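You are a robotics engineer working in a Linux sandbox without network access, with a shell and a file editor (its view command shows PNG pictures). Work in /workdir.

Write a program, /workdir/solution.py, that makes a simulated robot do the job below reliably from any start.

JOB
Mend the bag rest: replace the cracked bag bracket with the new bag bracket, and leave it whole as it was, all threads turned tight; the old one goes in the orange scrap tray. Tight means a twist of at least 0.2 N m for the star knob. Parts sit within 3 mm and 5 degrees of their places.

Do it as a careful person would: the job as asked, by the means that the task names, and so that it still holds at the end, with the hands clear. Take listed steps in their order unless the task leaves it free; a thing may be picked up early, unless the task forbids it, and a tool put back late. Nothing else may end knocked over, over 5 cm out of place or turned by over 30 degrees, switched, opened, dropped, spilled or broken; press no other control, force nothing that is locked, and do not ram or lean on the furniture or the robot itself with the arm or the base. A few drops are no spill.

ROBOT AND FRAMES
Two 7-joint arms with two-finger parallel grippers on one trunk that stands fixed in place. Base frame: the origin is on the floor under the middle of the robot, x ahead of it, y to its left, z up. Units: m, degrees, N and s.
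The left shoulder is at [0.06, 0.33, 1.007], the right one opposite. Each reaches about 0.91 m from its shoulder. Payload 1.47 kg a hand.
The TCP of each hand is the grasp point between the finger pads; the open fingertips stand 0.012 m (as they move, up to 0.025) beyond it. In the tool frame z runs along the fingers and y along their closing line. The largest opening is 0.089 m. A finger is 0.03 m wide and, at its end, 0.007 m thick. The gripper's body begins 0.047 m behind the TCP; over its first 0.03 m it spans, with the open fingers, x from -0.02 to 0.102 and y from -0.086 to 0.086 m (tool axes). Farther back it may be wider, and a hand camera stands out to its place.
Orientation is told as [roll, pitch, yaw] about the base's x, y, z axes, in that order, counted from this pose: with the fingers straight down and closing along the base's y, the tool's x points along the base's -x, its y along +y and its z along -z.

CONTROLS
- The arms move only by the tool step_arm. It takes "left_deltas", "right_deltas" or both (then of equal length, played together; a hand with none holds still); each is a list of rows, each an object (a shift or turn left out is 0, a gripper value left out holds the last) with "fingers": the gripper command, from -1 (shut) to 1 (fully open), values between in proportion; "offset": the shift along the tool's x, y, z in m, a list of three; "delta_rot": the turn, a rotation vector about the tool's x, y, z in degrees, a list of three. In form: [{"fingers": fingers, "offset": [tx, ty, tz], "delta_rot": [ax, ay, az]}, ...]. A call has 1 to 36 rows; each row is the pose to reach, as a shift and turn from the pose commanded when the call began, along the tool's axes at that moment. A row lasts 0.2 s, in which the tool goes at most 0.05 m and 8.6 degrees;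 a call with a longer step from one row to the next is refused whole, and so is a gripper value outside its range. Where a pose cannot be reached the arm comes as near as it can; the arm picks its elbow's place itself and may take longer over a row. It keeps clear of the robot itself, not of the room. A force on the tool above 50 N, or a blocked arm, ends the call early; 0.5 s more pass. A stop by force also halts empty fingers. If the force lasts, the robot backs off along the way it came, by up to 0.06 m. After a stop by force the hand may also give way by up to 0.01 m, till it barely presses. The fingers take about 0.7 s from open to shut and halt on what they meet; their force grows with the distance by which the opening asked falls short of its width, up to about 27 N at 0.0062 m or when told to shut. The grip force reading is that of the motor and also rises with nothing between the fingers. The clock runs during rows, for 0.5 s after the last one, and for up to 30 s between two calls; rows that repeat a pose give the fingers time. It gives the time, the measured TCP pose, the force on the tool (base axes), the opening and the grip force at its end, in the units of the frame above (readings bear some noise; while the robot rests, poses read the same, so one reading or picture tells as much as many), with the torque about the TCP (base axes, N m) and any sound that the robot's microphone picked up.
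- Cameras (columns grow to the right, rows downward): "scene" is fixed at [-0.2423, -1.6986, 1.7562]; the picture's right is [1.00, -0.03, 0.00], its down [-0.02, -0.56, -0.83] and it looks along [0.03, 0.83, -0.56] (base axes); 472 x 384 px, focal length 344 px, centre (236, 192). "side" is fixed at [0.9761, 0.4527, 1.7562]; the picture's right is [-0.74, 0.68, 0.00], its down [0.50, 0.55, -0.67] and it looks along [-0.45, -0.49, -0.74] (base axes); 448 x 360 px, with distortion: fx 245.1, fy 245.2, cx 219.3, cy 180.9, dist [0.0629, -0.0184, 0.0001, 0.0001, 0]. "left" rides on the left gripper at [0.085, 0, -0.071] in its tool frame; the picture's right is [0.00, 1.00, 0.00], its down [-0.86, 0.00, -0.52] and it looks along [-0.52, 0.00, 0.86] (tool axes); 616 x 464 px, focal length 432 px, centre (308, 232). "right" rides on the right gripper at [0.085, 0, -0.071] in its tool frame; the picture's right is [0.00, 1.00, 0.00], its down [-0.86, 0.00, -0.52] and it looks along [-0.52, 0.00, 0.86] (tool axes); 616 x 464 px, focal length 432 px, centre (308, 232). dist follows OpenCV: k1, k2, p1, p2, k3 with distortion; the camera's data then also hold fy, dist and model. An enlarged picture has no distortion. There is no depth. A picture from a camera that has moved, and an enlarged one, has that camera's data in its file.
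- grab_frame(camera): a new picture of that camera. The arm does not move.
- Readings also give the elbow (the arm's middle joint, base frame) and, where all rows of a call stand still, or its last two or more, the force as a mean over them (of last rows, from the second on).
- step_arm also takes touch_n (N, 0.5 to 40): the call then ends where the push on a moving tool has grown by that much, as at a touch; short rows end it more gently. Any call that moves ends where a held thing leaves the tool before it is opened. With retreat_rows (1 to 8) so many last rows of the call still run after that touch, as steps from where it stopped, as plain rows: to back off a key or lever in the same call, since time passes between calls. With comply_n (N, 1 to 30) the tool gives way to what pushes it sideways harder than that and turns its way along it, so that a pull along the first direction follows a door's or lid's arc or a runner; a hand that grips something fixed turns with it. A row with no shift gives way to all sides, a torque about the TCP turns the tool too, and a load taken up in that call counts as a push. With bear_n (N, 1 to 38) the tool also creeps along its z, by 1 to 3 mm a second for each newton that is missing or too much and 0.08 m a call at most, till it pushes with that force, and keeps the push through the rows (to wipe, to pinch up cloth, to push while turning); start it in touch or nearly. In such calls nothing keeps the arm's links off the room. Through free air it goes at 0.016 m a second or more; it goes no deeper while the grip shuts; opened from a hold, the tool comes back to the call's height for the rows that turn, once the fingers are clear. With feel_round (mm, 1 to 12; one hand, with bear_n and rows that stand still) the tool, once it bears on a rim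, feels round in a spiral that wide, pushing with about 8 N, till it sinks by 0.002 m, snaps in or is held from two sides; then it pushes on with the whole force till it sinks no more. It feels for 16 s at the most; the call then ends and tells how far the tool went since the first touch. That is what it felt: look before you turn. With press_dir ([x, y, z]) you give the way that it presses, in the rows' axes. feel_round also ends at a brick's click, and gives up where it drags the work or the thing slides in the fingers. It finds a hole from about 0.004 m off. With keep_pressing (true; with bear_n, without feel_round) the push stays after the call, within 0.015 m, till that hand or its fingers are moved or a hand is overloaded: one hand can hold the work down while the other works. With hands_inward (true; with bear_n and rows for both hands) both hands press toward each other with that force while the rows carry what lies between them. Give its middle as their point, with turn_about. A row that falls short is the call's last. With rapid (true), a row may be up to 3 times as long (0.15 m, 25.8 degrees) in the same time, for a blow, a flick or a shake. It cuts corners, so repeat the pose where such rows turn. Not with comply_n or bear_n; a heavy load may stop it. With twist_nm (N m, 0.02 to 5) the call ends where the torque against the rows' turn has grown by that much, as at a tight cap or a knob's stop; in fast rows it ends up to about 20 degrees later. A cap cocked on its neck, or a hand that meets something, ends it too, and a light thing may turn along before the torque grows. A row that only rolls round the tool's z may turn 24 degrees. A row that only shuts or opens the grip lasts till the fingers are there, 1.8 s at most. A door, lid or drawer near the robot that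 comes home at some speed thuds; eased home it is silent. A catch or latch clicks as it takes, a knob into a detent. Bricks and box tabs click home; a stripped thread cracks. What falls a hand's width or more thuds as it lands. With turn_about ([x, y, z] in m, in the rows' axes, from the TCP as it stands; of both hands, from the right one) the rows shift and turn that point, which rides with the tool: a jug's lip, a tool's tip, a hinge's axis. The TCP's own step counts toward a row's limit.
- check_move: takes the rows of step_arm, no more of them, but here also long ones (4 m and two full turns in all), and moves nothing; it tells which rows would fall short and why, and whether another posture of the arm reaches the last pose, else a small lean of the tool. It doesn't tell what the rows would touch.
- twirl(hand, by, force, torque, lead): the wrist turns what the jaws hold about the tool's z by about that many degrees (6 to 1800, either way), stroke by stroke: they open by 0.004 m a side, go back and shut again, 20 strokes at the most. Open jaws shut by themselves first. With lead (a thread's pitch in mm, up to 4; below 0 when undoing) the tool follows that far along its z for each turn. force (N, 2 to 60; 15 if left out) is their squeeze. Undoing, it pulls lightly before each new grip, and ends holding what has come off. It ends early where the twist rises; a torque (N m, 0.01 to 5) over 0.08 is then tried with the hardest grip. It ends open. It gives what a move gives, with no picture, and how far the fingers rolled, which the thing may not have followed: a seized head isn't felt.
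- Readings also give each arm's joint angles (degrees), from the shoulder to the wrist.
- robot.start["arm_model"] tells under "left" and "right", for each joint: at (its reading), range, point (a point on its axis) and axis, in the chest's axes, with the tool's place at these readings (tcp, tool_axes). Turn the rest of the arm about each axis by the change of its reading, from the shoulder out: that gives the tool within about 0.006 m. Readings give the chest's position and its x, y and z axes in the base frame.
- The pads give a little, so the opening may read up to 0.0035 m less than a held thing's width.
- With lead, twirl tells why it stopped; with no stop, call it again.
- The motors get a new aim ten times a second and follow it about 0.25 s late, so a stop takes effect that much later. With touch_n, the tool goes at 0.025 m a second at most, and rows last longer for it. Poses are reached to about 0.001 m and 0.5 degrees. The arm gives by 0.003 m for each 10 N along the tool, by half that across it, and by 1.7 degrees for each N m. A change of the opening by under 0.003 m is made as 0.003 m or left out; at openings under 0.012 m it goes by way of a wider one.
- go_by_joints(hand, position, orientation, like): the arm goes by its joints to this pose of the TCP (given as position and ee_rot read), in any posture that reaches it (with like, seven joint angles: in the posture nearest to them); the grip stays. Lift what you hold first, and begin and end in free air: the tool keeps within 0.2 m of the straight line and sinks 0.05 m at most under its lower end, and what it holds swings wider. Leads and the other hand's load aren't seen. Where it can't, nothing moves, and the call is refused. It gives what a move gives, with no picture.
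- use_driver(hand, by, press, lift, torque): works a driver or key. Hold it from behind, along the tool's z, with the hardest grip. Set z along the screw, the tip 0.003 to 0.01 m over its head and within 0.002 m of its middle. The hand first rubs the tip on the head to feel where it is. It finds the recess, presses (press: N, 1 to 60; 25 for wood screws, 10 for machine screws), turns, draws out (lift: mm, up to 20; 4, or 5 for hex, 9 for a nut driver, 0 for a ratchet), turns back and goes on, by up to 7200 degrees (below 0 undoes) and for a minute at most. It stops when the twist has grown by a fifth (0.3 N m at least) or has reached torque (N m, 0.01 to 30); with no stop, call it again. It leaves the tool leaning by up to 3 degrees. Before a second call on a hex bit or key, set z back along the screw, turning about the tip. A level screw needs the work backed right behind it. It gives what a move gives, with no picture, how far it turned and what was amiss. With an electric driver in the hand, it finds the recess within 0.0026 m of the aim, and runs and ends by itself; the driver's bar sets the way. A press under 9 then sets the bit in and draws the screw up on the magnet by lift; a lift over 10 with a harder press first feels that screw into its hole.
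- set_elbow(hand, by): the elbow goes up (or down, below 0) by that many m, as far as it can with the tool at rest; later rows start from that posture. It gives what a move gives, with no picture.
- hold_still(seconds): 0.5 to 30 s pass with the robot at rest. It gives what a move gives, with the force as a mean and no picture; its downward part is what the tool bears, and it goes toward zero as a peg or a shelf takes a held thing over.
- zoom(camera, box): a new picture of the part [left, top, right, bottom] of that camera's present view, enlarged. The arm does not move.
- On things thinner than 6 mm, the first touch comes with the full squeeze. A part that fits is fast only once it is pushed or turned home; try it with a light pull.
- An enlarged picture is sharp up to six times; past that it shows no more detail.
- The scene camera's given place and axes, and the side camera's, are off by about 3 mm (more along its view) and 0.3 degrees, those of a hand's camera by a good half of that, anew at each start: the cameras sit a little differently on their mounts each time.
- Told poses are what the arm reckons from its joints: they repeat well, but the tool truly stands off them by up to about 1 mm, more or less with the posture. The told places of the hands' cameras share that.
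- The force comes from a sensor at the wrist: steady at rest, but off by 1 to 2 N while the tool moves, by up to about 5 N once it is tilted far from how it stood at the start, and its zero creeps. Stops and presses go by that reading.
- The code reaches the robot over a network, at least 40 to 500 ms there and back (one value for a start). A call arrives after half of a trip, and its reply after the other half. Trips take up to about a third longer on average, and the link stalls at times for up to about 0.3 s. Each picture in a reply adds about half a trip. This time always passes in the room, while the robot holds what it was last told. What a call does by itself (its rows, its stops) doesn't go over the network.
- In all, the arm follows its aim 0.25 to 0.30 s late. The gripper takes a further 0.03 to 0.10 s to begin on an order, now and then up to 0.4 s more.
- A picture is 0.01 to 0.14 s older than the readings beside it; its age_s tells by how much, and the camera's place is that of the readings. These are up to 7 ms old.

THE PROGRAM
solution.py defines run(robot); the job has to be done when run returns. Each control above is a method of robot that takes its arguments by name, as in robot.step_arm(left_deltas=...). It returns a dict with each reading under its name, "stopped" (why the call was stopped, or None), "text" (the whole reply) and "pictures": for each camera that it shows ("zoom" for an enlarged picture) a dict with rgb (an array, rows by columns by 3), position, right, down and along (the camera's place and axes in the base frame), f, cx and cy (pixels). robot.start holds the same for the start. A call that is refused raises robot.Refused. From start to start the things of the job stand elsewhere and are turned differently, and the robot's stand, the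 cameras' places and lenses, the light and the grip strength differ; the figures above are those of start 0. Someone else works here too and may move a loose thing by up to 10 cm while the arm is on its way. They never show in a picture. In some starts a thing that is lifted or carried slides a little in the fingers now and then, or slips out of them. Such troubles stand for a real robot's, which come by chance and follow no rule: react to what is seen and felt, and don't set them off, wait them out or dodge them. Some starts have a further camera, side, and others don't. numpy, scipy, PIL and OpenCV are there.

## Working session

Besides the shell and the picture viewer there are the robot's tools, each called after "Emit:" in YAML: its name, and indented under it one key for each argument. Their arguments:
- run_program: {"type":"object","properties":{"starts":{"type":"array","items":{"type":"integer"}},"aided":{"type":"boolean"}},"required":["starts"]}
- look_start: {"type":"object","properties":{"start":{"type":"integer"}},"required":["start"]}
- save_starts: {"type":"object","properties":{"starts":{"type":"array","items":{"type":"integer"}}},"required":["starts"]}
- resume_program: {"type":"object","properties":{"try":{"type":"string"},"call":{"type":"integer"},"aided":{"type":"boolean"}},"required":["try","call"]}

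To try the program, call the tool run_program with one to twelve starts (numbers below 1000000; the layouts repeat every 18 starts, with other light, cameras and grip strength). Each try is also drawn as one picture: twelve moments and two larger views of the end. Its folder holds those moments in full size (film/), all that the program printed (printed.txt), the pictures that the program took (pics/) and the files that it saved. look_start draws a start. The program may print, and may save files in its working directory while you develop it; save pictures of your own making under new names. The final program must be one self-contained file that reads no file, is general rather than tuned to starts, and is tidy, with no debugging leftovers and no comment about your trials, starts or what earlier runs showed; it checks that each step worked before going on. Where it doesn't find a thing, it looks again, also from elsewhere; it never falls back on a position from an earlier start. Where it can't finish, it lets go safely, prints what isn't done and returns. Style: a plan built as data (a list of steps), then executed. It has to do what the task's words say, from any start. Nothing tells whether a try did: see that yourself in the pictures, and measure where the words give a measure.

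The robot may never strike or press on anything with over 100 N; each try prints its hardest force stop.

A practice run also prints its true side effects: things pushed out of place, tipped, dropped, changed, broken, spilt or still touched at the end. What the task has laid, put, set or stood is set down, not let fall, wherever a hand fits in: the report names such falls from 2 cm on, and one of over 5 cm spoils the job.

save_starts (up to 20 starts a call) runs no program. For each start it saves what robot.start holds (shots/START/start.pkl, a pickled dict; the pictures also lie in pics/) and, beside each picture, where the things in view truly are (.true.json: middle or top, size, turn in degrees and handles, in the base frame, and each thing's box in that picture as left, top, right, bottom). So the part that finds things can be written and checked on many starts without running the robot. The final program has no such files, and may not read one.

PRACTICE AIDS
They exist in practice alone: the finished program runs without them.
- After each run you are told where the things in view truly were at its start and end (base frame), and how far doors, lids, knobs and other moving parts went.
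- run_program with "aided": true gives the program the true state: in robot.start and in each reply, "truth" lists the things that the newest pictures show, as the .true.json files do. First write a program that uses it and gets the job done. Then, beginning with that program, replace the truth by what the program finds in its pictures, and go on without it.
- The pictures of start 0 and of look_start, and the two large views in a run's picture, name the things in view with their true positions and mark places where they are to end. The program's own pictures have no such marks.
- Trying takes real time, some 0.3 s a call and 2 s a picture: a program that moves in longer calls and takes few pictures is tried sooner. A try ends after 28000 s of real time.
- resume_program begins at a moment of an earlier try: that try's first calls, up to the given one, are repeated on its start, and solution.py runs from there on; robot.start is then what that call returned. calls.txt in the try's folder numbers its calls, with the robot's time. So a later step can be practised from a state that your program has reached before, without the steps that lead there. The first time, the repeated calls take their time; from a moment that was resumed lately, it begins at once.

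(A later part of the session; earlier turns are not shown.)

```bash
cd /workdir && cat src/d_hand.py src/e_bench.py
```

```text
# ---------------------------------------------------------------- one arm

class Hand:
    """One arm with its gripper and camera. Poses are those of the TCP in the base frame."""

    def __init__(self, robot, side):
        self.robot, self.side = robot, side
        self.sign = 1 if side == "left" else -1
        self.shoulder = np.array(SHOULDER) * (1, self.sign, 1)
        self.home = self.upright(np.multiply(HOME, (1, self.sign, 1)), 30)
        self.camera_error = np.zeros(6)
        self.rest = None                    # the rest's frame, as this arm has measured it
        self.load, self.held = None, None   # the thing in the fingers and its pose in the tool frame
        self.read(robot.start)
        self.aim = self.pose                # the pose last commanded, from which rows count

    def read(self, reply):
        roll, pitch, yaw = reply[f"{self.side}_ee_rot"]
        self.pose = frame(reply[f"{self.side}_position"], yaw, pitch, roll) @ FINGERS_DOWN
        self.force = np.array(reply[f"{self.side}_ft_force"])
        self.twist = reply[f"{self.side}_torque"][2]
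        self.width = reply[f"{self.side}_gripper_width"]
        self.joints = reply[f"{self.side}_joint angles"]
        return reply.get("stopped")

    def view(self, picture):
        return View(picture, self.pose, self.width, self.camera_error)

    def look(self):
        return self.view(self.robot.grab_frame(camera=self.side)["pictures"][self.side])

    # Reach

    def bearing(self, position):
        return np.degrees(np.arctan2(position[1] - self.shoulder[1], position[0] - self.shoulder[0]))

    def upright(self, position, roll):
        """The pose with the fingers straight down and the wrist at a point of its range."""
        return frame(position, self.bearing(position) + self.sign * roll) @ FINGERS_DOWN

    def roll_at(self, pose):
        return wrapped(self.sign * (heading(pose @ FINGERS_DOWN) - self.bearing(pose[:3, 3])) - 170) + 170

    def slack(self, pose):
        """How much farther the arm could stretch at a pose."""
        out, axis = pose[:3, 3] - self.shoulder, pose[:3, 2]
        along = out @ axis
        return ARM_LENGTH - np.hypot(along - WRIST_BACK, np.sqrt(out @ out - along ** 2) - WRIST_ASIDE)

    def within_reach(self, pose, slack=0.004):
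        """The pose, drawn level toward the shoulder as far as is needed."""
        for _ in range(3):
            inward = (self.shoulder - pose[:3, 3]) * (1, 1, 0)
            pose = frame(inward / np.linalg.norm(inward) * max(0, slack - self.slack(pose))) @ pose
        return pose

    def way(self, start, goal, step):
        """Poses on the straight way to a goal, with the wrist staying inside its range."""
        def coordinates(pose):
            roll, pitch, _ = angles(pose)
            return np.array([*pose[:3, 3], self.bearing(pose[:3, 3]) + self.sign * self.roll_at(pose), pitch, roll])

        first, last = coordinates(start), coordinates(goal)
        count = max(1, int(np.ceil(max(apart(start, goal) / step, np.linalg.norm((last - first)[3:]) / 7.2))))
        return [frame(c[:3], *c[3:]) @ FINGERS_DOWN for c in np.linspace(first, last, count + 1)[1:]]

    # Moves

    def play(self, rows, **options):
        """Play rows of (offset, turn, opening). Returns why they ended early, if they did."""
        deltas = []
        for offset, turn, width in rows:
            deltas.append({"offset": [float(v) for v in offset], "delta_rot": [float(v) for v in turn]})
            if width is not None:
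                deltas[-1]["fingers"] = float(np.clip(2 * width / FULL_OPEN - 1, -1, 1))
        stopped = self.read(self.robot.step_arm(**{f"{self.side}_deltas": deltas}, **options))
        self.aim = nudged(self.aim, [*rows[-1][0], *rows[-1][1]])[0]
        if stopped or "bear_n" in options or apart(self.aim, self.pose) > 0.004:
            self.aim = self.pose
        elif np.linalg.norm(self.force[:2]) < 1.5:
            self.aim = nudged(self.aim, 0.25 * change(self.aim, self.pose))[0]
        if self.load is not None and stopped:
            self.read(self.robot.hold_still(seconds=0.5))
        if self.load is not None and not self.grips(self.load.part, self.held):
            thing, self.load = self.load, None
            thing.pose, thing.fitted, thing.lost = self.pose @ self.held, False, True
            raise Mishap(f"the {thing.name} left the fingers")
        return stopped

    def follow(self, poses, width=None, **options):
        """Go through poses. With a touch asked for, returns whether one ended the way."""
        while poses:
            rows = []
            for pose in poses[:36]:
                rows.append((*np.split(change(self.aim, pose), 2), None if self.load else width))
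                if np.linalg.norm(rows[-1][1]) > 165:
                    break
            stopped = self.play(rows, **options)
            if stopped and options:
                return True
            if stopped or apart(self.pose, poses[len(rows) - 1]) > 0.008:
                raise Mishap(f"the {self.side} hand did not arrive ({stopped or 'out of reach'})")
            poses = poses[len(rows):]
        return False

    def move(self, goal, step=0.025, width=None):
        self.follow(self.way(self.aim, goal, step), width)

    def raise_elbow(self):
        """Keep the elbow on top and the shoulder facing forward, far from its joints' ends."""
        if self.joints[1] < -10 or abs(self.joints[2]) > (60 if self.load else 40):
            self.read(self.robot.set_elbow(hand=self.side, by=0.3))
        if abs(self.joints[2]) > 90 and self.pose[2, 3] > self.shoulder[2]:
            with contextlib.suppress(self.robot.Refused):
                self.read(self.robot.go_by_joints(
                    hand=self.side, position=self.aim[:3, 3].tolist(), orientation=angles(self.aim).tolist(),
                    like=[*ELBOW_UP, float(self.roll_at(self.aim) - 180)]))

    def settle(self, goal):
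        """Go to a pose near by and take out what is left of the error."""
        for _ in range(3):
            if apart(self.pose, goal) > 0.0006 or self.pose[:3, 0] @ goal[:3, 0] < 0.9999:
                self.move(goal, 0.012)

    def feel(self, goal, step=0.002, force=3):
        """Go slowly to a pose. Returns whether a touch ended the way."""
        return self.follow(self.way(self.aim, goal, step), touch_n=force)

    def open_to(self, width):
        self.load = None
        self.play([(STILL, STILL, width)])

    def grips(self, part, held=FINGERS_DOWN):
        return -0.004 < self.width - gripped_width(part, held) < 0.003

    def roll(self, angle, rise=0.0, width=None, start=None, **options):
        """Set the fingers, go to a start point, then turn the upright tool anticlockwise."""
        shift = np.zeros(3) if start is None else placed(inverse(self.aim), start)
        rows = [] if width is None else [(STILL, STILL, width)]
        rows += [] if start is None else [(shift, STILL, None)]
        rows += [(shift - (0, 0, rise * share), (0, 0, -angle * share), None)
                 for share in span(0, 1, 23.9 / max(abs(angle), 1))[1:]]
        return self.play(rows, **options)

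    def feel_for_holes(self, radius):
        """Bear straight down on the load and feel round till it sinks."""
        down = self.pose[:3, :3].T @ (0, 0, -1)
        self.play([(STILL, STILL, None)] * 2, bear_n=6, feel_round=radius, press_dir=[float(v) for v in down])

    def tool_for(self, pose):
        """The tool's pose that brings the load to a pose."""
        return pose @ inverse(self.held)

    def load_height(self):
        return (self.pose @ self.held)[2, 3]


# ---------------------------------------------------------------- the bench

@dataclass(eq=False)
class Thing:
    name: str
    part: object
    seat: np.ndarray = None     # its place in the rest's frame
    pose: np.ndarray = None     # where it was last known to be
    fitted: bool = False        # it is on the studs
    askew: bool = False         # it lies neither on the studs nor upright on the bench
    balks: tuple = ()           # the tool's poses that the fingers could not reach round it
    cracked: bool = False
    undone: float = 0.0         # how far a knob on its stud stands above its seat
    lost: bool = False          # it has to be looked for


class Bench:
    """A map of how high things stand on the bench round the rest."""

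    CELL, UNSEEN = 0.005, 0.16

    def __init__(self, rest, things, views):
        self.rest, self.things, self.top = rest, things, rest[2, 3]
        self.corner = rest[:2, 3] - (0.4, 0.65)
        self.cells = self.corner + self.CELL * np.moveaxis(np.indices((150, 260)) + 0.5, 0, -1)
        studs = [ring(0.003, STUD_TOP, 4) + (x, 0, 0) for x in (-STUD_PITCH / 2, STUD_PITCH / 2)]
        self.fixed = [placed(rest, points) for points in (REST_FOOT.points, REST_BAR.points, *studs)]
        known = self.fixed + [placed(thing.pose, thing.part.points) for thing in things]
        levels = np.arange(0, self.UNSEEN, 0.01)
        empty = np.zeros((*self.cells.shape[:2], len(levels) + 1), bool)
        empty[..., -1], fronts = True, []
        for view in views:
            bare = bare_bench(view, rest)
            if bare.any():
                fronts.append(np.percentile(view.cast(np.argwhere(bare)[::10, ::-1], self.top)[:, 0], 0.2))
            explained = np.max([view.silhouette(points) for points in known], 0)
            passed = bare | (cv2.dilate(explained, np.ones((15, 15))) & view.clear).astype(bool)
            for k, level in enumerate(levels):
                points = np.dstack([self.cells, np.full(self.cells.shape[:2], self.top + level)])
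                empty[..., k] |= view.under(passed, points) > 0
        if not fronts:
            raise Mishap("no bare bench is to be seen")
        self.front = min(fronts)
        self.ground = ndimage.grey_opening(0.01 * empty.argmax(2), 2)
        self.ground[self.cells[..., 0] < self.front + 0.015] = 0

    def index(self, points):
        index = np.clip((points[..., :2] - self.corner) // self.CELL, 0, np.subtract(self.ground.shape, 1))
        return tuple(np.moveaxis(index.astype(int), -1, 0))

    def heights(self, *without, grow=0.0, clutter=True, studs=True):
        """The height of what stands on each cell, with all things grown sideways a little."""
        heights = self.ground * clutter
        things = [placed(t.pose, t.part.points) for t in self.things if t not in without]
        for points in things + self.fixed[:None if studs else 2]:
            np.maximum.at(heights, self.index(points), points[:, 2] - self.top)
        return ndimage.maximum_filter(heights, 2 * round(grow / self.CELL) + 1)

    def clearance(self, heights, points):
        return (points[:, 2] - self.top - heights[self.index(points)]).min()

    def lift(self, thing, pose):
        """How far a thing has to rise from a pose to be clear of what is round it."""
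        heights = self.heights(thing, grow=0.005, clutter=False)
        return max(0.015, 0.006 - self.clearance(heights, placed(pose, thing.part.points)))

    def resting_poses(self, part, places, heights):
        """How a part would lie with its middle over some places, with any side up and turned any way."""
        poses = []
        for roll, yaw in itertools.product((0, 90) if part is PLATE else (0, 90, 180, 270), search_yaws(part)):
            side = frame(roll=roll) @ frame((0, 0, -part.middle_height / 2))
            slopes = np.array([frame(yaw=yaw, pitch=sign * pitch)
                               for pitch in (0, 5, 10, 15, 21, 28, 38) for sign in (1, -1)])[1:]
            points = placed(side, part.edges.ends[::2, 0]) * (1, 0.5, 1) @ slopes[:, :3, :3].transpose(0, 2, 1)
            lifts = (heights[self.index(places[:, None, None] + points)] - points[..., 2]).max(2)
            lying = slopes[lifts.argmin(1)]
            lying[:, :3, 3] = places + np.outer(lifts.min(1), (0, 0, 1))
            poses.append(lying @ side)
        return np.concatenate(poses)

    def room(self, thing):
        """How far each cell is from the bench's edge and from all things but one."""
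        free = (self.heights(thing) < 0.002) & (self.cells[..., 0] > self.front + 0.015)
        return ndimage.distance_transform_edt(free) * self.CELL

    def way_out(self, thing):
        """The short slide along the bench that leaves the most room round a thing."""
        room, outline = self.room(thing), placed(thing.pose, thing.part.points)
        shifts = np.concatenate([ring(length, 0, 24) for length in (0, 0.015, 0.03, 0.045)])
        gaps = np.array([room[self.index(outline + share * shifts[:, None])] for share in (0.5, 1)])
        worth = np.minimum(gaps, 0.025).mean((0, 2)) + np.minimum(gaps[1].min(1), 0.025)
        return shifts[np.argmax(worth - 0.05 * np.linalg.norm(shifts, axis=1))]

    def free_spots(self, thing, hand):
        """Poses for a thing on the bare bench that a hand reaches well, the best first."""
        part = thing.part
        room = self.room(thing) - part.width / 2
        places, ranked, spots = self.cells[::2, ::2].reshape(-1, 2), [], []
        for yaw in range(0, 180, 30) if part.length > part.width else (0,):
            middle_line = np.outer(np.linspace(-0.5, 0.5, 9) * (part.length - part.width), frame(yaw=yaw)[:2, 0])
            gaps = room[self.index(places[:, None] + middle_line)].min(1)
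            costs = (np.linalg.norm(places - self.rest[:2, 3], axis=1) + 10 * np.maximum(0, 0.038 - gaps)
                     + np.maximum(0, self.front + 0.09 - places[:, 0]))
            ranked += [(costs[k], tuple(places[k]), yaw) for k in np.flatnonzero(gaps > 0.02)]
        for _, place, yaw in sorted(ranked):
            if len(spots) < 20 and all(np.hypot(*np.subtract(place, p)) > 0.035 for p, y in spots if y == yaw):
                if hand.slack(frame((*place, self.top + 0.1)) @ FINGERS_DOWN) > 0.025:
                    spots.append((place, yaw))
        return [frame((*place, self.top), yaw) for place, yaw in spots]
```

```bash
cd /workdir && cat src/f_job.py
```

```text
# ---------------------------------------------------------------- the job

class Job:
    """What is known of the bench, and the actions that the plan is made of."""

    def __init__(self, robot):
        self.robot = robot
        self.hands = [Hand(robot, "left"), Hand(robot, "right")]
        self.middle = np.mean([hand.pose[1, 3] for hand in self.hands])
        self.things = {thing.name: thing for thing in (
            Thing("first knob", KNOB, frame((-STUD_PITCH / 2, 0, KNOB_SEAT)), fitted=True),
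            Thing("second knob", KNOB, frame((STUD_PITCH / 2, 0, KNOB_SEAT)), fitted=True),
            Thing("clamp plate", PLATE, frame((0, 0, PLATE_SEAT)), fitted=True),
            Thing("cracked bracket", BRACKET, frame((0, 0, BRACKET_SEAT)), fitted=True, cracked=True),
            Thing("new bracket", BRACKET, frame((0, 0, BRACKET_SEAT))),
            Thing("scrap tray", TRAY))}
        self.tray = self.things["scrap tray"]
        self.knobs = [thing for thing in self.things.values() if thing.part is KNOB]
        self.rest = self.bench = self.fitter = None
        self.views = [(hand, hand.view(robot.start["pictures"][hand.side])) for hand in self.hands]

    # Going about

    def travel(self, hand, goal, width=None):
        """Go to a pose low over the bench, but clear of all that stands on it."""
        for other in self.hands:
            if other is not hand and self.bench is not None:
                self.withdraw(other)
        self.cross(hand, goal, width)

    def cross(self, hand, goal, width=None):
        hand.raise_elbow()
        way = [hand.aim] + [hand.within_reach(pose) for pose in hand.way(hand.aim, goal, 0.025)]
        if self.bench is not None:
            points = np.concatenate([hand_points(hand.width), hand_points(width or hand.width)])
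            if hand.load is not None:
                points = np.concatenate([points, placed(hand.held, hand.load.part.points)])
            heights = self.bench.heights(hand.load, grow=0.015)
            lifts = [max(0, 0.014 - self.bench.clearance(heights, placed(pose, points))) for pose in way]
            lifts = ndimage.maximum_filter1d(lifts, 3)
            way = [hand.within_reach(raised(pose, lift)) for pose, lift in zip(way, lifts)]
        corners = [hand.aim, way[0], *way, way[-1], goal]
        hand.follow([pose for pair in zip(corners, corners[1:]) for pose in hand.way(*pair, 0.035)], width)

    def withdraw(self, hand):
        if apart(hand.pose, hand.home) > 0.02:
            self.cross(hand, hand.home)

    def release(self, hand):
        """Let go and draw back far enough to see what was held."""
        hand.open_to(hand.width + 0.011)
        clear, back = (hand.within_reach(hand.aim @ frame((0, 0, -way)), 0) for way in (0.022, 0.075))
        hand.follow(hand.way(hand.aim, clear, 0.012) + hand.way(clear, back, 0.025))

    # Finding things

    def lookouts(self):
        """Views of the whole bench from one place after another, each with its hand."""
        for (x, y, z), hand in itertools.product(LOOKOUTS, self.hands):
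            over = frame((x, self.middle + hand.sign * y, z)) @ FINGERS_DOWN
            if not 0 < hand.roll_at(over) < ROLL_RANGE[1]:
                over = hand.upright(over[:3, 3], 5)
            self.travel(hand, hand.within_reach(over, 0.02), FULL_OPEN)
            yield hand, hand.look()

    def look_round(self, place):
        """Views of a place from four sides."""
        hand = min(self.hands, key=lambda hand: np.linalg.norm(hand.shoulder - place) + 0.15 * (hand.rest is None))
        for roll in (30, 130, 230, 330):
            over = hand.upright((*place[:2], self.bench.top + 0.22), roll) @ frame((0.04, 0, 0))
            self.travel(hand, hand.within_reach(over, 0.015), FULL_OPEN)
            yield hand.look()

    def others(self, thing):
        return [t for t in self.things.values() if t is not thing and t.pose is not None and not t.lost]

    def sight(self, thing, view):
        """The pose of a thing that stands upright on the bench, if this view shows it."""
        part, top, others = thing.part, self.rest[2, 3], self.others(thing)
        if part is KNOB:
            poses = [pose for pose in upright_knobs(view, top) if apart(pose, thing.pose) < 0.35
                     and all(apart(pose, other.pose) > 0.015 for other in others)]
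            return min(poses, key=lambda pose: apart(pose, thing.pose), default=None)

        def is_it(pose, match, share):
            mixed_up = part is BRACKET and shows_crack(view, pose) == (not thing.cracked)
            return match > 0.5 and share > 0.5 and not mixed_up

        if thing.pose is not None:
            guess = frame((*thing.pose[:2, 3], top), heading(thing.pose))
            fit = fit_edges([view], part.edges, guess, (0.004, 0.004, 0, 0, 0, 3))
            if fit[1] > 0.52 and is_it(*fit):
                return fit[0]
        step = part.width / 6
        places = self.rest[:3, 3] + grid(np.arange(-0.2, 0.25, step), np.arange(-0.55, 0.55, step), [0])
        mask = may_show(view, part)
        if part is BRACKET and not thing.cracked:
            mask &= ndimage.binary_dilation(~bare_bench(view, self.rest), iterations=3)
        places = places[view.under(mask, places + (0, 0, part.middle_height)) > 0]
        for pose, other in [(self.rest, REST_FOOT)] + [(t.pose, t.part) for t in others] * (part is not TRAY):
            places = places[~covers(other, pose, places)]
        if thing.pose is not None:
            places = places[np.linalg.norm(places[:, :2] - thing.pose[:2, 3], axis=1) < 0.22]
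        poses = np.repeat([frame(yaw=yaw) for yaw in search_yaws(part)], len(places), 0)
        poses[:, :3, 3] = np.tile(places, (len(search_yaws(part)), 1))
        fits = search_edges([view], part, poses, (step, 0.7 * step, 0, 0, 0, 3), 6)
        return next((pose for k, (pose, *quality) in enumerate(fits) if is_it(pose, *quality)
                     and not any(covers(part, better, pose[:3, 3]) for better, *_ in fits[:k])), None)

    def sight_fallen(self, thing, near, views):
        """The pose of a thing that may lie any way near a place, if these views show it."""
        part, bench, step = thing.part, self.bench, thing.part.width / 6
        heights = bench.heights(thing, clutter=False, studs=False)
        places = grid(*[np.arange(-0.14, 0.14, step)] * 2, [0])
        places = places[np.linalg.norm(places, axis=1) < 0.14] + (*near[:2], bench.top)
        places = places[places[:, 0] > bench.front + 0.01]
        for twin in (other for other in self.others(thing) if other.part is part):
            places = places[np.linalg.norm(places[:, :2] - twin.pose[:2, 3], axis=1) > 0.75 * part.width]
        middles = places + np.outer(heights[bench.index(places)] + part.middle_height, (0, 0, 1))
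        places = places[sum(view.under(may_show(view, part), middles) * 1 for view in views) > 1]
        lying = bench.resting_poses(part, places, heights)
        perched = bench.resting_poses(part, places, bench.heights(thing, grow=0.01, clutter=False))
        perched = perched[perched[:, 2, 3] > np.maximum(lying[:, 2, 3], bench.top + 0.04) + 0.004]
        poses = plausible(views, part, np.concatenate([lying, perched]))
        for pose, match, share in search_edges(views, part, poses, (step, step, step, 12, 4, 3), 14):
            if match > part.sure_match and share > 0.5 and bench.clearance(heights, middle(part, pose)[None]) > -0.002:
                return right_way_up(views, part, pose)
        return None

    def sightings(self, thing, view):
        """One try after another to see a thing, first near its last place, then from afar."""
        def search_round(place):
            return self.sight_fallen(thing, place, list(self.look_round(place)))

        if view is not None:
            yield self.sight(thing, view)
        if thing is not self.tray:
            yield search_round(thing.pose[:3, 3])
        searched = [thing.pose[:3, 3]]
        for _, view in self.lookouts():
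            if thing.part is not KNOB:
                yield self.sight(thing, view)
                continue
            for twin in (other for other in self.others(thing) if other.part is KNOB):
                view.hide_part(KNOB, twin.pose)
            for place in knob_patches(view, self.bench.top):
                if place[0] > self.bench.front and np.linalg.norm(searched - place, axis=1).min() > 0.08:
                    searched.append(place)
                    yield search_round(place)

    def find(self, thing, view=None):
        """Bring up to date where a thing is, and whether it stands on the bench or on the studs."""
        thing.lost = True
        pose = next((pose for pose in self.sightings(thing, view) if pose is not None), None)
        if pose is None:
            raise Mishap(f"the {thing.name} is not to be seen")
        pose = max((pose @ frame(yaw=turn) for turn in thing.part.turns), key=lambda p: p[:3, 0] @ thing.pose[:3, 0])
        level = frame((*pose[:2, 3], self.bench.top), heading(pose))
        thing.fitted = thing.seat is not None and self.is_seated(thing, pose)
        if thing.fitted:
            pose = self.rest @ thing.seat
        elif thing is self.tray or tilt(pose) < 12 and apart(pose, level) < 0.003 and not self.over_tray(pose):
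            pose = level
        thing.pose, thing.askew, thing.lost = pose, not thing.fitted and pose is not level, False

    def over_tray(self, pose):
        return covers(TRAY, self.tray.pose, pose[:3, 3])

    def is_seated(self, thing, pose):
        off = inverse(self.rest @ thing.seat) @ pose
        if thing.part is KNOB:
            return np.hypot(*off[:2, 3]) < 0.004 and abs(off[2, 3]) < THREAD_LENGTH + 0.003 and tilt(off) < 15
        return apart(off, np.eye(4)) < 0.004 and abs(off[2, 0]) < 0.05 and abs(wrapped(heading(off), 180)) < 4

    def known(self, name):
        """The thing of that name, looked for first if it was lost."""
        if self.things[name].lost:
            self.find(self.things[name])
        return self.things[name]

    def survey(self):
        """Find the rest, the tray and the new bracket, and map the bench."""
        loose = [thing for thing in self.things.values() if not thing.fitted]
        tried = 0
        for hand in self.hands:
            hand.move(hand.home, 0.035)
        for hand, view in self.lookouts():
            self.views.append((hand, view))
            if self.rest is None:
                self.set_rest(sight_rest(view))
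            if self.rest is not None:
                for (_, view), thing in itertools.product(self.views[2 + tried:], loose):
                    if thing.pose is None:
                        thing.pose = self.sight(thing, view)
                tried = len(self.views) - 2
                if tried > 1 and all(thing.pose is not None for thing in loose):
                    return self.map_bench()
        raise Mishap("the rest, the tray or the new bracket is not to be seen")

    def set_rest(self, rest):
        self.rest = rest
        for thing in self.things.values():
            if thing.fitted and rest is not None:
                thing.pose = rest @ thing.seat

    def map_bench(self):
        self.bench = Bench(self.rest, list(self.things.values()), [view for _, view in self.views])

    # Measuring the rest

    def measure_rest(self):
        """Each hand that can work at the rest learns where the studs are and how its camera sits."""
        def slack(hand):
            return min(hand.slack(knob.pose @ grip_pose(KNOB)) for knob in self.knobs)

        other, self.fitter = sorted(self.hands, key=slack)
        sightings = self.sight_knobs(self.fitter)
        self.calibrate(self.fitter, sightings, 0.005)
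        self.rest = self.fitter.rest = raised(self.fitter.rest, self.knob_excess(self.knobs[0]))
        self.calibrate(self.fitter, sightings, 0.0003)
        self.set_rest(self.fitter.rest)
        if slack(other) > -0.055:
            self.calibrate(other, self.sight_knobs(other), 0.0007)
        for thing in self.things.values():
            if not thing.fitted:
                self.refine_survey(thing)
        self.map_bench()

    def refine_survey(self, thing):
        fits, guess = [], frame((*thing.pose[:2, 3], self.rest[2, 3]), heading(thing.pose))
        for hand, view in self.views[2:]:
            view.correct(hand.camera_error)
            fits.append(fit_edges([view], thing.part.edges, guess, (0.004, 0.004, 0, 0, 0, 2)))
        thing.pose = max(fits, key=lambda fit: merit(*fit[1:]))[0]

    def sight_knobs(self, hand):
        """The pixels of the knobs' holes, seen with the wrist rolled to four sides."""
        over = hand.within_reach(hand.upright(placed(self.rest, (0, 0, 0.148)), 45), 0.015)
        self.travel(hand, over, FULL_OPEN)
        sightings = []
        for turn in range(4):
            if turn:
                hand.roll(90 * hand.sign)
            view = hand.look()
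            for pose, knob in itertools.product(upright_knobs(view, self.rest[2, 3] + KNOB_SEAT), self.knobs):
                if apart(pose, self.rest @ knob.seat) < 0.015:
                    sightings.append((view, knob, view.project(placed(pose, (0, 0, KNOB.height)))))
        if len(sightings) < 5:
            raise Mishap(f"the {hand.side} camera does not show the knobs")
        return sightings

    def calibrate(self, hand, sightings, height_doubt):
        spread = np.array([0.02, 0.02, height_doubt, 5] + [0.002] * 3 + [0.2] * 3)

        def unpack(units):
            values = units * spread
            return self.rest @ frame(values[:3], values[3]), values[4:]

        def misfit(units):
            (rest, error), misses = unpack(units), []
            for view, knob, pixel in sightings:
                view.correct(error)
                misses.append(view.project(placed(rest @ knob.seat, (0, 0, KNOB.height))) - pixel)
            return np.append(np.ravel(misses) / 0.7, units)

        fit = least_squares(misfit, np.zeros(10), loss="soft_l1")
        if np.median(abs(fit.fun[:-10])) > 3:
            raise Mishap(f"the {hand.side} camera's views of the knobs disagree")
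        hand.rest, hand.camera_error = unpack(fit.x)

    def knob_excess(self, knob):
        """By how much a knob's top stands above its place when seated, felt with the shut fingers."""
        hand = self.fitter
        top = placed(hand.rest @ knob.seat, (0, 0, KNOB.height + fingertip(0)))
        on_top = hand.upright(top, np.clip(hand.roll_at(hand.pose), *ROLL_RANGE))
        self.travel(hand, raised(on_top, 0.014), 0.0)
        if not hand.feel(raised(on_top, -0.010), 0.0015):
            raise Mishap(f"the {knob.name} is not to be felt")
        excess = hand.pose[2, 3] - top[2]
        hand.move(raised(on_top, 0.014))
        return excess

    # Choosing grips

    def strain(self, hand, tool, rise, heights, width):
        """The cost of working at a tool pose: infinite out of reach, high close to other things."""
< truncated lines 287-388 >
    def close_on(self, hand, thing, grip):
        """Bring the open fingers down round a thing and shut them on it."""
        pose, thing.lost = self.pose_for(hand, thing), True
        tool = pose @ grip
        for goal in (hand.within_reach(tool @ frame((0, 0, -thing.part.height - 0.002))), tool):
            if hand.feel(goal, 0.004, 4):
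                thing.balks += (tool,)
                raise Mishap(f"the fingers met something on their way round the {thing.name}")
            hand.settle(goal)
        force = hand.force
        hand.play([(STILL, STILL, 0.0)])
        if not hand.grips(thing.part, inverse(grip)):
            raise Mishap(f"the fingers shut to {hand.width:.3f} m, not on the {thing.name}")
        push = (hand.force - force) * (1, 1, 0)
        if np.linalg.norm(push) > 4:
            hand.move(frame(push * SIDE_GIVE) @ hand.pose)
        hand.load, hand.held, thing.lost, thing.balks = thing, inverse(hand.pose) @ pose, False, ()
        hand.held[1, 3] = inverse(grip)[1, 3]

    def lift_off(self, hand):
        """Draw the load straight up, clear of the studs or whatever else is round it."""
        thing = hand.load
        height = hand.load_height() + self.bench.lift(thing, hand.pose @ hand.held)
        for _ in range(4):
            before = hand.force
            goal = raised(hand.pose, height - hand.load_height())
            if not hand.feel(goal, 0.005, 12) or apart(hand.pose, goal) < 0.003:
                thing.fitted = False
                return
            hand.move(frame((hand.force - before) * (1, 1, 0) * SIDE_GIVE - (0, 0, 0.002)) @ hand.pose)
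        raise Mishap(f"the {thing.name} sticks")

    def check_grip(self, hand):
        """See how the load sits in the fingers now. Returns whether that could be told."""
        part, views, pose = hand.load.part, [hand.look()], hand.pose @ hand.held
        if part is KNOB:
            seen, match, _ = fit_edges(views, KNOB.hole, pose, (0.0025, 0.0025, 0, 0, 0, 0))
            good = match > 0.5 and apart(seen, pose) < 0.003
        else:
            fits = [fit_edges(views, part.edges, pose, np.multiply((0.003, 0.0006, 0.002, 0, 2, 0.4), wide))
                    for wide in (1, (3, 1, 3, 1, 3, 1))]
            seen, match, _ = fits[int(merit(*fits[1][1:]) > merit(*fits[0][1:]) + 0.02)]
            good = match > 0.45
        if good:
            hand.held = inverse(hand.pose) @ seen
        return good

    def load_goal(self, hand, place):
        """The pose in which the load is best left at a place, if any, and how far above it comes in."""
        thing = hand.load
        goals, rise = self.goals(thing, place, hand)
        heights = self.bench.heights(thing, self.tray if place == "tray" else None, grow=0.005)
        return self.best_goal(hand, thing, hand.held, place, goals, rise, heights, hand.roll_at(hand.pose))[1], rise

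    def carry(self, hand, place):
        """Bring the load over a place. Returns the pose in which it is to be left."""
        goal, rise = self.load_goal(hand, place)
        if goal is None:
            raise Mishap(f"this grip does not bring the {hand.load.name} to the {place}")
        self.travel(hand, hand.tool_for(raised(goal, rise)))
        return goal

    def lower(self, hand, goal):
        """Lower the load till it is borne. Returns how far above the goal it stands then."""
        if not hand.feel(hand.tool_for(raised(goal, -0.03))):
            hand.move(hand.tool_for(raised(goal, 0.02)))
            raise Mishap(f"nothing bears the {hand.load.name}")
        if hand.load_height() - goal[2, 3] > 0.003 and hand.load.part is not KNOB:
            self.check_grip(hand)
        return hand.load_height() - goal[2, 3]

    def leave(self, hand, goal):
        """Let go of the load and see that it stays as it was put."""
        thing = hand.load
        thing.pose, thing.askew = goal, False
        self.release(hand)
        seen, match, _ = fit_edges([hand.look()], thing.part.edges, goal, (0.003, 0.003, 0, 0, 0, 2))
        if match < 0.42 or tilt(goal) > 1 or thing.fitted and apart(seen, goal) > 0.004:
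            self.find(thing)
        elif not thing.fitted:
            thing.pose = seen

    def set_down(self, hand):
        """Stand the load on a free spot of the bench."""
        thing = hand.load
        goal = self.carry(hand, "bench")
        if thing.part is not KNOB and self.check_grip(hand):
            hand.move(hand.tool_for(raised(goal, 0.015)))
        if self.lower(hand, goal) > 0.012:
            self.bench.ground[self.bench.index(placed(goal, thing.part.points))] = 0.05
            hand.move(hand.tool_for(raised(goal, 0.04)))
            raise Mishap(f"something is in the way of the {thing.name}")
        self.leave(hand, goal)

    def slip_on(self, hand):
        """Slide the load down the studs as far as it goes without being turned."""
        thing = hand.load
        goal = self.carry(hand, "studs")
        over = raised(goal, STUD_TOP + 0.003 - thing.seat[2, 3])
        for earlier_tries, radius in enumerate((3, 4.5, 6)):
            if not self.check_grip(hand) and earlier_tries:
                break
            hand.settle(hand.tool_for(over))
            gap = self.lower(hand, raised(goal, thing.undone))
            if gap > 0.003:
                hand.feel_for_holes(radius)
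                gap = hand.load_height() - goal[2, 3] - thing.undone
            if abs(gap) < 0.003:
                thing.fitted, thing.pose = True, goal
                return
            hand.feel(raised(hand.pose, over[2, 3] + 0.004 - hand.load_height()), 0.004, 15)
        raise Mishap(f"the {thing.name} does not go onto the studs in this grip")

    # Threads

    def knob_grip(self, knob):
        """Where the TCP grips a knob on its stud."""
        return placed(raised(self.fitter.rest @ knob.seat, knob.undone), grip_pose(KNOB)[:3, 3])

    def come_to_knob(self, knob, direction):
        """Put the open fingers round a knob on its stud, wound back for a stroke."""
        hand = self.fitter
        tool = hand.upright(self.knob_grip(knob), ROLL_RANGE[0 if direction * hand.sign > 0 else 1])
        self.travel(hand, hand.within_reach(raised(tool, 0.025)), KNOB.width + 2 * FINGER_ROOM)
        hand.move(raised(tool, KNOB.height))
        if hand.feel(tool, 0.004, 4):
            knob.lost = True
            raise Mishap(f"the fingers met something on their way round the {knob.name}")
        hand.settle(tool)

    def stroke(self, knob, direction, **options):
        """Shut on the knob and turn it anticlockwise (1) or clockwise (-1). Returns whether that ended early."""
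        hand, angle = self.fitter, direction * np.ptp(ROLL_RANGE)
        before = hand.roll_at(hand.pose)
        stopped = hand.roll(angle, THREAD_LEAD * angle / 360, 0.0, **options)
        if not hand.grips(KNOB):
            knob.lost = True
            raise Mishap(f"the fingers are not on the {knob.name}")
        turns = direction * abs(hand.roll_at(hand.pose) - before) / 360
        knob.undone = np.clip(knob.undone + THREAD_LEAD * turns, 0, THREAD_LENGTH)
        return stopped

    def wind_back(self, knob, direction):
        """Open, come back onto the stud's axis, and roll to where a stroke begins."""
        hand = self.fitter
        angle = hand.sign * (ROLL_RANGE[0 if direction * hand.sign > 0 else 1] - hand.roll_at(hand.pose))
        if hand.roll(angle, 0, KNOB.width + 0.010, self.knob_grip(knob)):
            raise Mishap("the hand was stopped while winding back")

    @staticmethod
    def comes_free(hand):
        """Whether the knob in the fingers follows a light pull."""
        start, before = hand.pose, hand.force
        hand.feel(raised(start, 0.005), 0.0015, 5)
        free = hand.pose[2, 3] - start[2, 3] > 0.0035 and before[2] - hand.force[2] < 3.5
        if not free:
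            hand.move(start)
        return free

    def unscrew(self, knob):
        hand = self.fitter
        self.come_to_knob(knob, 1)
        for _ in range(STROKES):
            self.stroke(knob, 1)
            if knob.undone > THREAD_LENGTH - 0.8 * THREAD_LEAD and self.comes_free(hand):
                hand.load, hand.held = knob, inverse(grip_pose(KNOB))
                return self.lift_off(hand)
            self.wind_back(knob, 1)
        raise Mishap(f"the {knob.name} does not come off")

    def screw_down(self, knob):
        """Run a knob down its thread and tighten it."""
        hand = self.fitter
        self.come_to_knob(knob, -1)
        for _ in range(STROKES):
            stopped = self.stroke(knob, -1, twist_nm=0.12)
            self.wind_back(knob, -1)
            if stopped:
                break
        twist = self.tighten(hand)
        self.release(hand)
        if twist < TIGHT + 0.03:
            raise Mishap(f"the {knob.name} takes a twist of only {twist:.2f} N m")

    @staticmethod
    def tighten(hand):
        """Turn in small steps till the wrist feels the twist aimed at. Returns the most it felt."""
        zero, twists = hand.twist, [0.0]
        hand.play([(STILL, STILL, 0.0)])
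        while len(twists) < 32 and np.mean(twists[-2:]) < TIGHT_AIM:
            hand.roll(-2.5)
            twists.append(hand.twist - zero)
        return np.convolve(twists, (0.5, 0.5), "valid").max()

    # The plan's steps

    def take_off(self, name):
        """Take a part off the rest and stand it on the bench."""
        thing = self.known(name)
        if thing.fitted and thing.part is KNOB:
            self.unscrew(thing)
        for _ in range(TRIES):
            if not (thing.fitted or thing.askew or self.holder(thing)):
                return
            self.set_down(self.pick_up(thing, "bench"))
        raise Mishap(f"the {thing.name} does not stand on the bench")

    def lies_in_tray(self, thing):
        points = placed(thing.pose, thing.part.points * (0.94, 0.8, 1))
        return (covers(TRAY, self.tray.pose, points).all() and abs(thing.pose[2, 0]) < 0.1
                and points[:, 2].min() < self.bench.top + TRAY_FLOOR + 0.006)

    def scrap(self, name):
        """Lay a part in the tray."""
        tray, thing = self.known(self.tray.name), self.known(name)
        if self.lies_in_tray(thing) and not self.holder(thing):
            return
        hand = self.pick_up(thing, "tray")
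        goal = self.carry(hand, "tray")
        self.check_grip(hand)
        view, tray.lost = hand.look(), True
        view.hide_part(thing.part, hand.pose @ hand.held)
        seen, match, share = fit_edges([view], TRAY.edges, tray.pose, (0.001, 0.003, 0, 0, 0, 1.5))
        if match < 0.45 or share < 0.1 or apart(seen, tray.pose) > 0.005:
            raise Mishap("the tray is not where it was")
        goal, tray.pose = seen @ inverse(tray.pose) @ goal, seen
        hand.move(hand.tool_for(raised(goal, TRAY.height + 0.004)))
        if self.lower(hand, goal) > 0.006:
            hand.move(hand.tool_for(raised(goal, TRAY.height + 0.015)))
            raise Mishap(f"the {thing.name} stops short of the tray's floor")
        tray.lost = False
        self.leave(hand, goal)
        if not self.lies_in_tray(thing):
            raise Mishap(f"the {thing.name} does not lie in the tray")

    def fit(self, name):
        """Put the bracket or the plate over the studs."""
        thing = self.known(name)
        if not thing.fitted:
            hand = self.pick_up(thing, "studs")
            self.slip_on(hand)
            self.leave(hand, thing.pose)
        if not thing.fitted:
            raise Mishap(f"the {thing.name} is not on its seat")

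    def screw_on(self, name):
        """Put a knob on its stud, turn it tight and feel that it is seated."""
        knob = self.known(name)
        if not knob.fitted:
            hand = self.pick_up(knob, "studs")
            knob.undone = THREAD_LENGTH
            self.slip_on(hand)
            self.release(hand)
        self.screw_down(knob)
        excess = self.knob_excess(knob)
        if abs(excess) > 0.002:
            raise Mishap(f"the {knob.name} is tight {excess:.4f} m above its seat")

    def put_away(self, hand):
        """Put the load down: the cracked bracket back on the studs if its grip allows, all else on the bench."""
        thing = hand.load
        goal = self.load_goal(hand, "studs")[0] if thing.cracked and hand.rest is not None else None
        if goal is None or tilt(goal) > 1:
            return self.set_down(hand)
        self.slip_on(hand)
        self.leave(hand, thing.pose)

    def recover(self):
        """Put down safely whatever is held, and draw the hands up."""
        for hand in self.hands:
            hand.read(self.robot.hold_still(seconds=0.5))
            if hand.load is not None and not hand.load.fitted:
                self.put_away(hand)
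            elif self.bench is not None and hand.pose[2, 3] < self.bench.top + 0.13:
                hand.open_to(max(hand.width + 0.010, 0.036))
                hand.feel(hand.within_reach(raised(hand.pose, 0.04)), 0.005, 10)

    def clear_hands(self):
        """Withdraw both hands; a load that can be brought nowhere is let down where it is."""
        for hand in self.hands:
            thing = hand.load
            if thing is not None and hand.feel(raised(hand.pose, self.bench.top - 0.01 - hand.load_height()), 0.004):
                thing.pose, thing.lost = hand.pose @ hand.held, True
                self.release(hand)
            self.withdraw(hand)


PLAN = [
    ("find the rest, the tray and the new bracket", Job.survey),
    ("measure the rest", Job.measure_rest),
    ("unscrew the first knob", Job.take_off, "first knob"),
    ("unscrew the second knob", Job.take_off, "second knob"),
    ("lift off the clamp plate", Job.take_off, "clamp plate"),
    ("lay the cracked bracket in the scrap tray", Job.scrap, "cracked bracket"),
    ("fit the new bracket", Job.fit, "new bracket"),
    ("put the clamp plate back", Job.fit, "clamp plate"),
    ("screw the first knob tight", Job.screw_on, "first knob"),
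    ("screw the second knob tight", Job.screw_on, "second knob"),
]


def attempt(robot, what, action, *arguments):
    """Whether an action ran through; if not, says why."""
    try:
        action(*arguments)
        return True
    except (Mishap, robot.Refused) as mishap:
        print(f"Trouble ({what}): {mishap}")
        return False


def run(robot):
    job = Job(robot)
    for number, (what, action, *arguments) in enumerate(PLAN):
        for _ in range(TRIES):
            if attempt(robot, what, action, job, *arguments):
                break
            any(attempt(robot, "let go safely", action) for action in [job.recover] * 3 + [job.clear_hands])
        else:
            print("Not done:", "; ".join(step[0] for step in PLAN[number:]))
            break
    else:
        print("Done: the new bracket is fitted, both knobs are tight and the cracked bracket is in the tray.")
    any(attempt(robot, "clear the hands", job.clear_hands) for _ in range(TRIES))
```

```bash
cd /workdir && sed -n 283,392p src/f_job.py
```

```text
    # Choosing grips

    def strain(self, hand, tool, rise, heights, width):
        """The cost of working at a tool pose: infinite out of reach, high close to other things."""
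        slack = min(hand.slack(tool), hand.slack(raised(tool, rise)))
        if slack < 0.003 or not ROLL_RANGE[0] - 5 < hand.roll_at(tool) < ROLL_RANGE[1] + 3:
            return np.inf
        overlap = -self.bench.clearance(heights, placed(tool, hand_points(width)))
        return 100 * max(0, 0.025 - slack) + 300 * max(0, overlap)

    def goals(self, thing, place, hand):
        """The poses in which a hand may leave a thing at a place, and how far above it comes in."""
        if place == "studs":
            return [hand.rest @ thing.seat], STUD_TOP + 0.008 - thing.seat[2, 3]
        if place == "tray":
            return [self.tray.pose @ frame((x, 0, TRAY_FLOOR)) for x in (0, -0.006, 0.006)], TRAY.height + 0.012
        return self.bench.free_spots(thing, hand if thing.part is BRACKET else self.fitter), 0.02

    def best_goal(self, hand, thing, held, place, goals, rise, heights, roll):
        """Of the goals and the part's like turns, the pose that a grip reaches best, with its cost."""
        best, stance = (np.inf, None), slant(thing.part, held, 0 if place == "tray" else MAX_LEAN)
        width = gripped_width(thing.part, held) + 2 * FINGER_ROOM
        for (rank, goal), turn in itertools.product(enumerate(goals), thing.part.turns):
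            if 0.1 * rank < best[0]:
                pose = goal @ frame(yaw=turn) @ stance
                tool = pose @ inverse(held)
                cost = self.strain(hand, tool, rise, heights, width) + 0.1 * rank + abs(hand.roll_at(tool) - roll) / 400
                cost += 0.5 * (place == "studs" and thing.part is PLATE and turn != 0)
                best = min(best, (cost, pose), key=lambda option: option[0])
        return best

    def pose_for(self, hand, thing):
        return hand.rest @ thing.seat if thing.fitted else thing.pose

    def choose_grip(self, thing, place):
        """The hand and grip that serve both to take a thing and to leave it at a place, if any do."""
        part, best = thing.part, (np.inf, None)
        heights, lift = self.bench.heights(thing, grow=0.005), self.bench.lift(thing, thing.pose)
        goal_heights = self.bench.heights(thing, self.tray, grow=0.005) if place == "tray" else heights
        grips = askew_grips(part, thing.pose) if thing.askew else level_grips(part, place == "bench" and not thing.fitted)
        grips = sorted(grips, key=lambda option: option[0])
        for hand in self.hands:
            if hand.rest is None and (thing.fitted or place == "studs"):
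                continue
            goals, rise = self.goals(thing, place, hand)
            for cost, grip in grips:
                cost += 0.3 * (hand is not self.fitter)
                tool, held = self.pose_for(hand, thing) @ grip, inverse(grip)
                if cost < best[0]:
                    cost += 2 * sum(apart(tool, b) < 0.015 and abs(tool[:3, 1] @ b[:3, 1]) > 0.94 for b in thing.balks)
                    cost += abs(hand.roll_at(tool) - 180) / 400 + self.strain(
                        hand, tool, lift, heights, gripped_width(part, held) + 2 * FINGER_ROOM)
                if cost < best[0]:
                    cost += self.best_goal(hand, thing, held, place, goals, rise, goal_heights, hand.roll_at(tool))[0]
                    best = min(best, (cost, (hand, grip)), key=lambda option: option[0])
        return best[1]

    # Taking and leaving

    def holder(self, thing):
        return next((hand for hand in self.hands if hand.load is thing), None)

    def pick_up(self, thing, place):
        """Take a thing with a grip that will serve at a place. Returns the hand that has it."""
        if self.holder(thing):
            return self.holder(thing)
        if len(thing.balks) >= (2 if thing.askew else 1) and not thing.fitted and not self.over_tray(thing.pose):
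            self.drag_clear(thing)
        for _ in range(2 * TRIES):
            choice = None if thing.askew and place == "studs" else self.choose_grip(thing, place)
            if choice is None and place != "bench" and not thing.fitted:
                self.set_down(self.pick_up(thing, "bench"))
                continue
            if choice is None:
                raise Mishap(f"the {thing.name} is out of reach")
            hand, grip = choice
            pose, opening = self.pose_for(hand, thing), gripped_width(thing.part, inverse(grip)) + 2 * FINGER_ROOM
            hover = hand.within_reach(pose @ grip @ frame((0, 0, -0.05 - 0.18 * thing.part.length)), 0.008)
            self.travel(hand, hover, opening)
            if not thing.fitted and not thing.askew:
                self.find(thing, hand.look())
            step = change(pose, self.pose_for(hand, thing))
            if np.linalg.norm(step[:3]) < 0.008 and np.linalg.norm(step[3:]) < (30 if thing.part is KNOB else 5):
                if apart(hand.pose, hover) < 0.01:
                    self.close_on(hand, thing, grip)
                    self.lift_off(hand)
                    return hand
        raise Mishap(f"the {thing.name} does not stay in one place")

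    def drag_clear(self, thing):
        """Slide a thing into the open, with the shut fingers bearing on its top."""
        shift, heights = self.bench.way_out(thing), self.bench.heights(thing, grow=0.005)
        centre, points = middle(thing.part, thing.pose), placed(thing.pose, thing.part.points)
        top = (*centre[:2], points[np.hypot(*(points - centre)[:, :2].T) < 0.015, 2].max() + fingertip(0))
        options = [(hand, hand.upright(top, roll)) for hand in self.hands for roll in span(*ROLL_RANGE, 15)]
        costs = [sum(self.strain(hand, frame(way) @ tool, 0.04, heights, 0) for way in (STILL, shift))
                 for hand, tool in options]
        if shift.any() and min(costs) < np.inf:
            hand, tool = options[np.argmin(costs)]
            self.travel(hand, raised(tool, 0.02), 0.0)
            thing.lost = True
            if hand.feel(raised(tool, -0.005)):
                hand.follow(hand.way(hand.aim, frame(shift) @ hand.aim, 0.004), bear_n=6)
            hand.move(hand.within_reach(raised(hand.pose, 0.03)))
            self.find(thing)

    def close_on(self, hand, thing, grip):
        """Bring the open fingers down round a thing and shut them on it."""
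        pose, thing.lost = self.pose_for(hand, thing), True
        tool = pose @ grip
```

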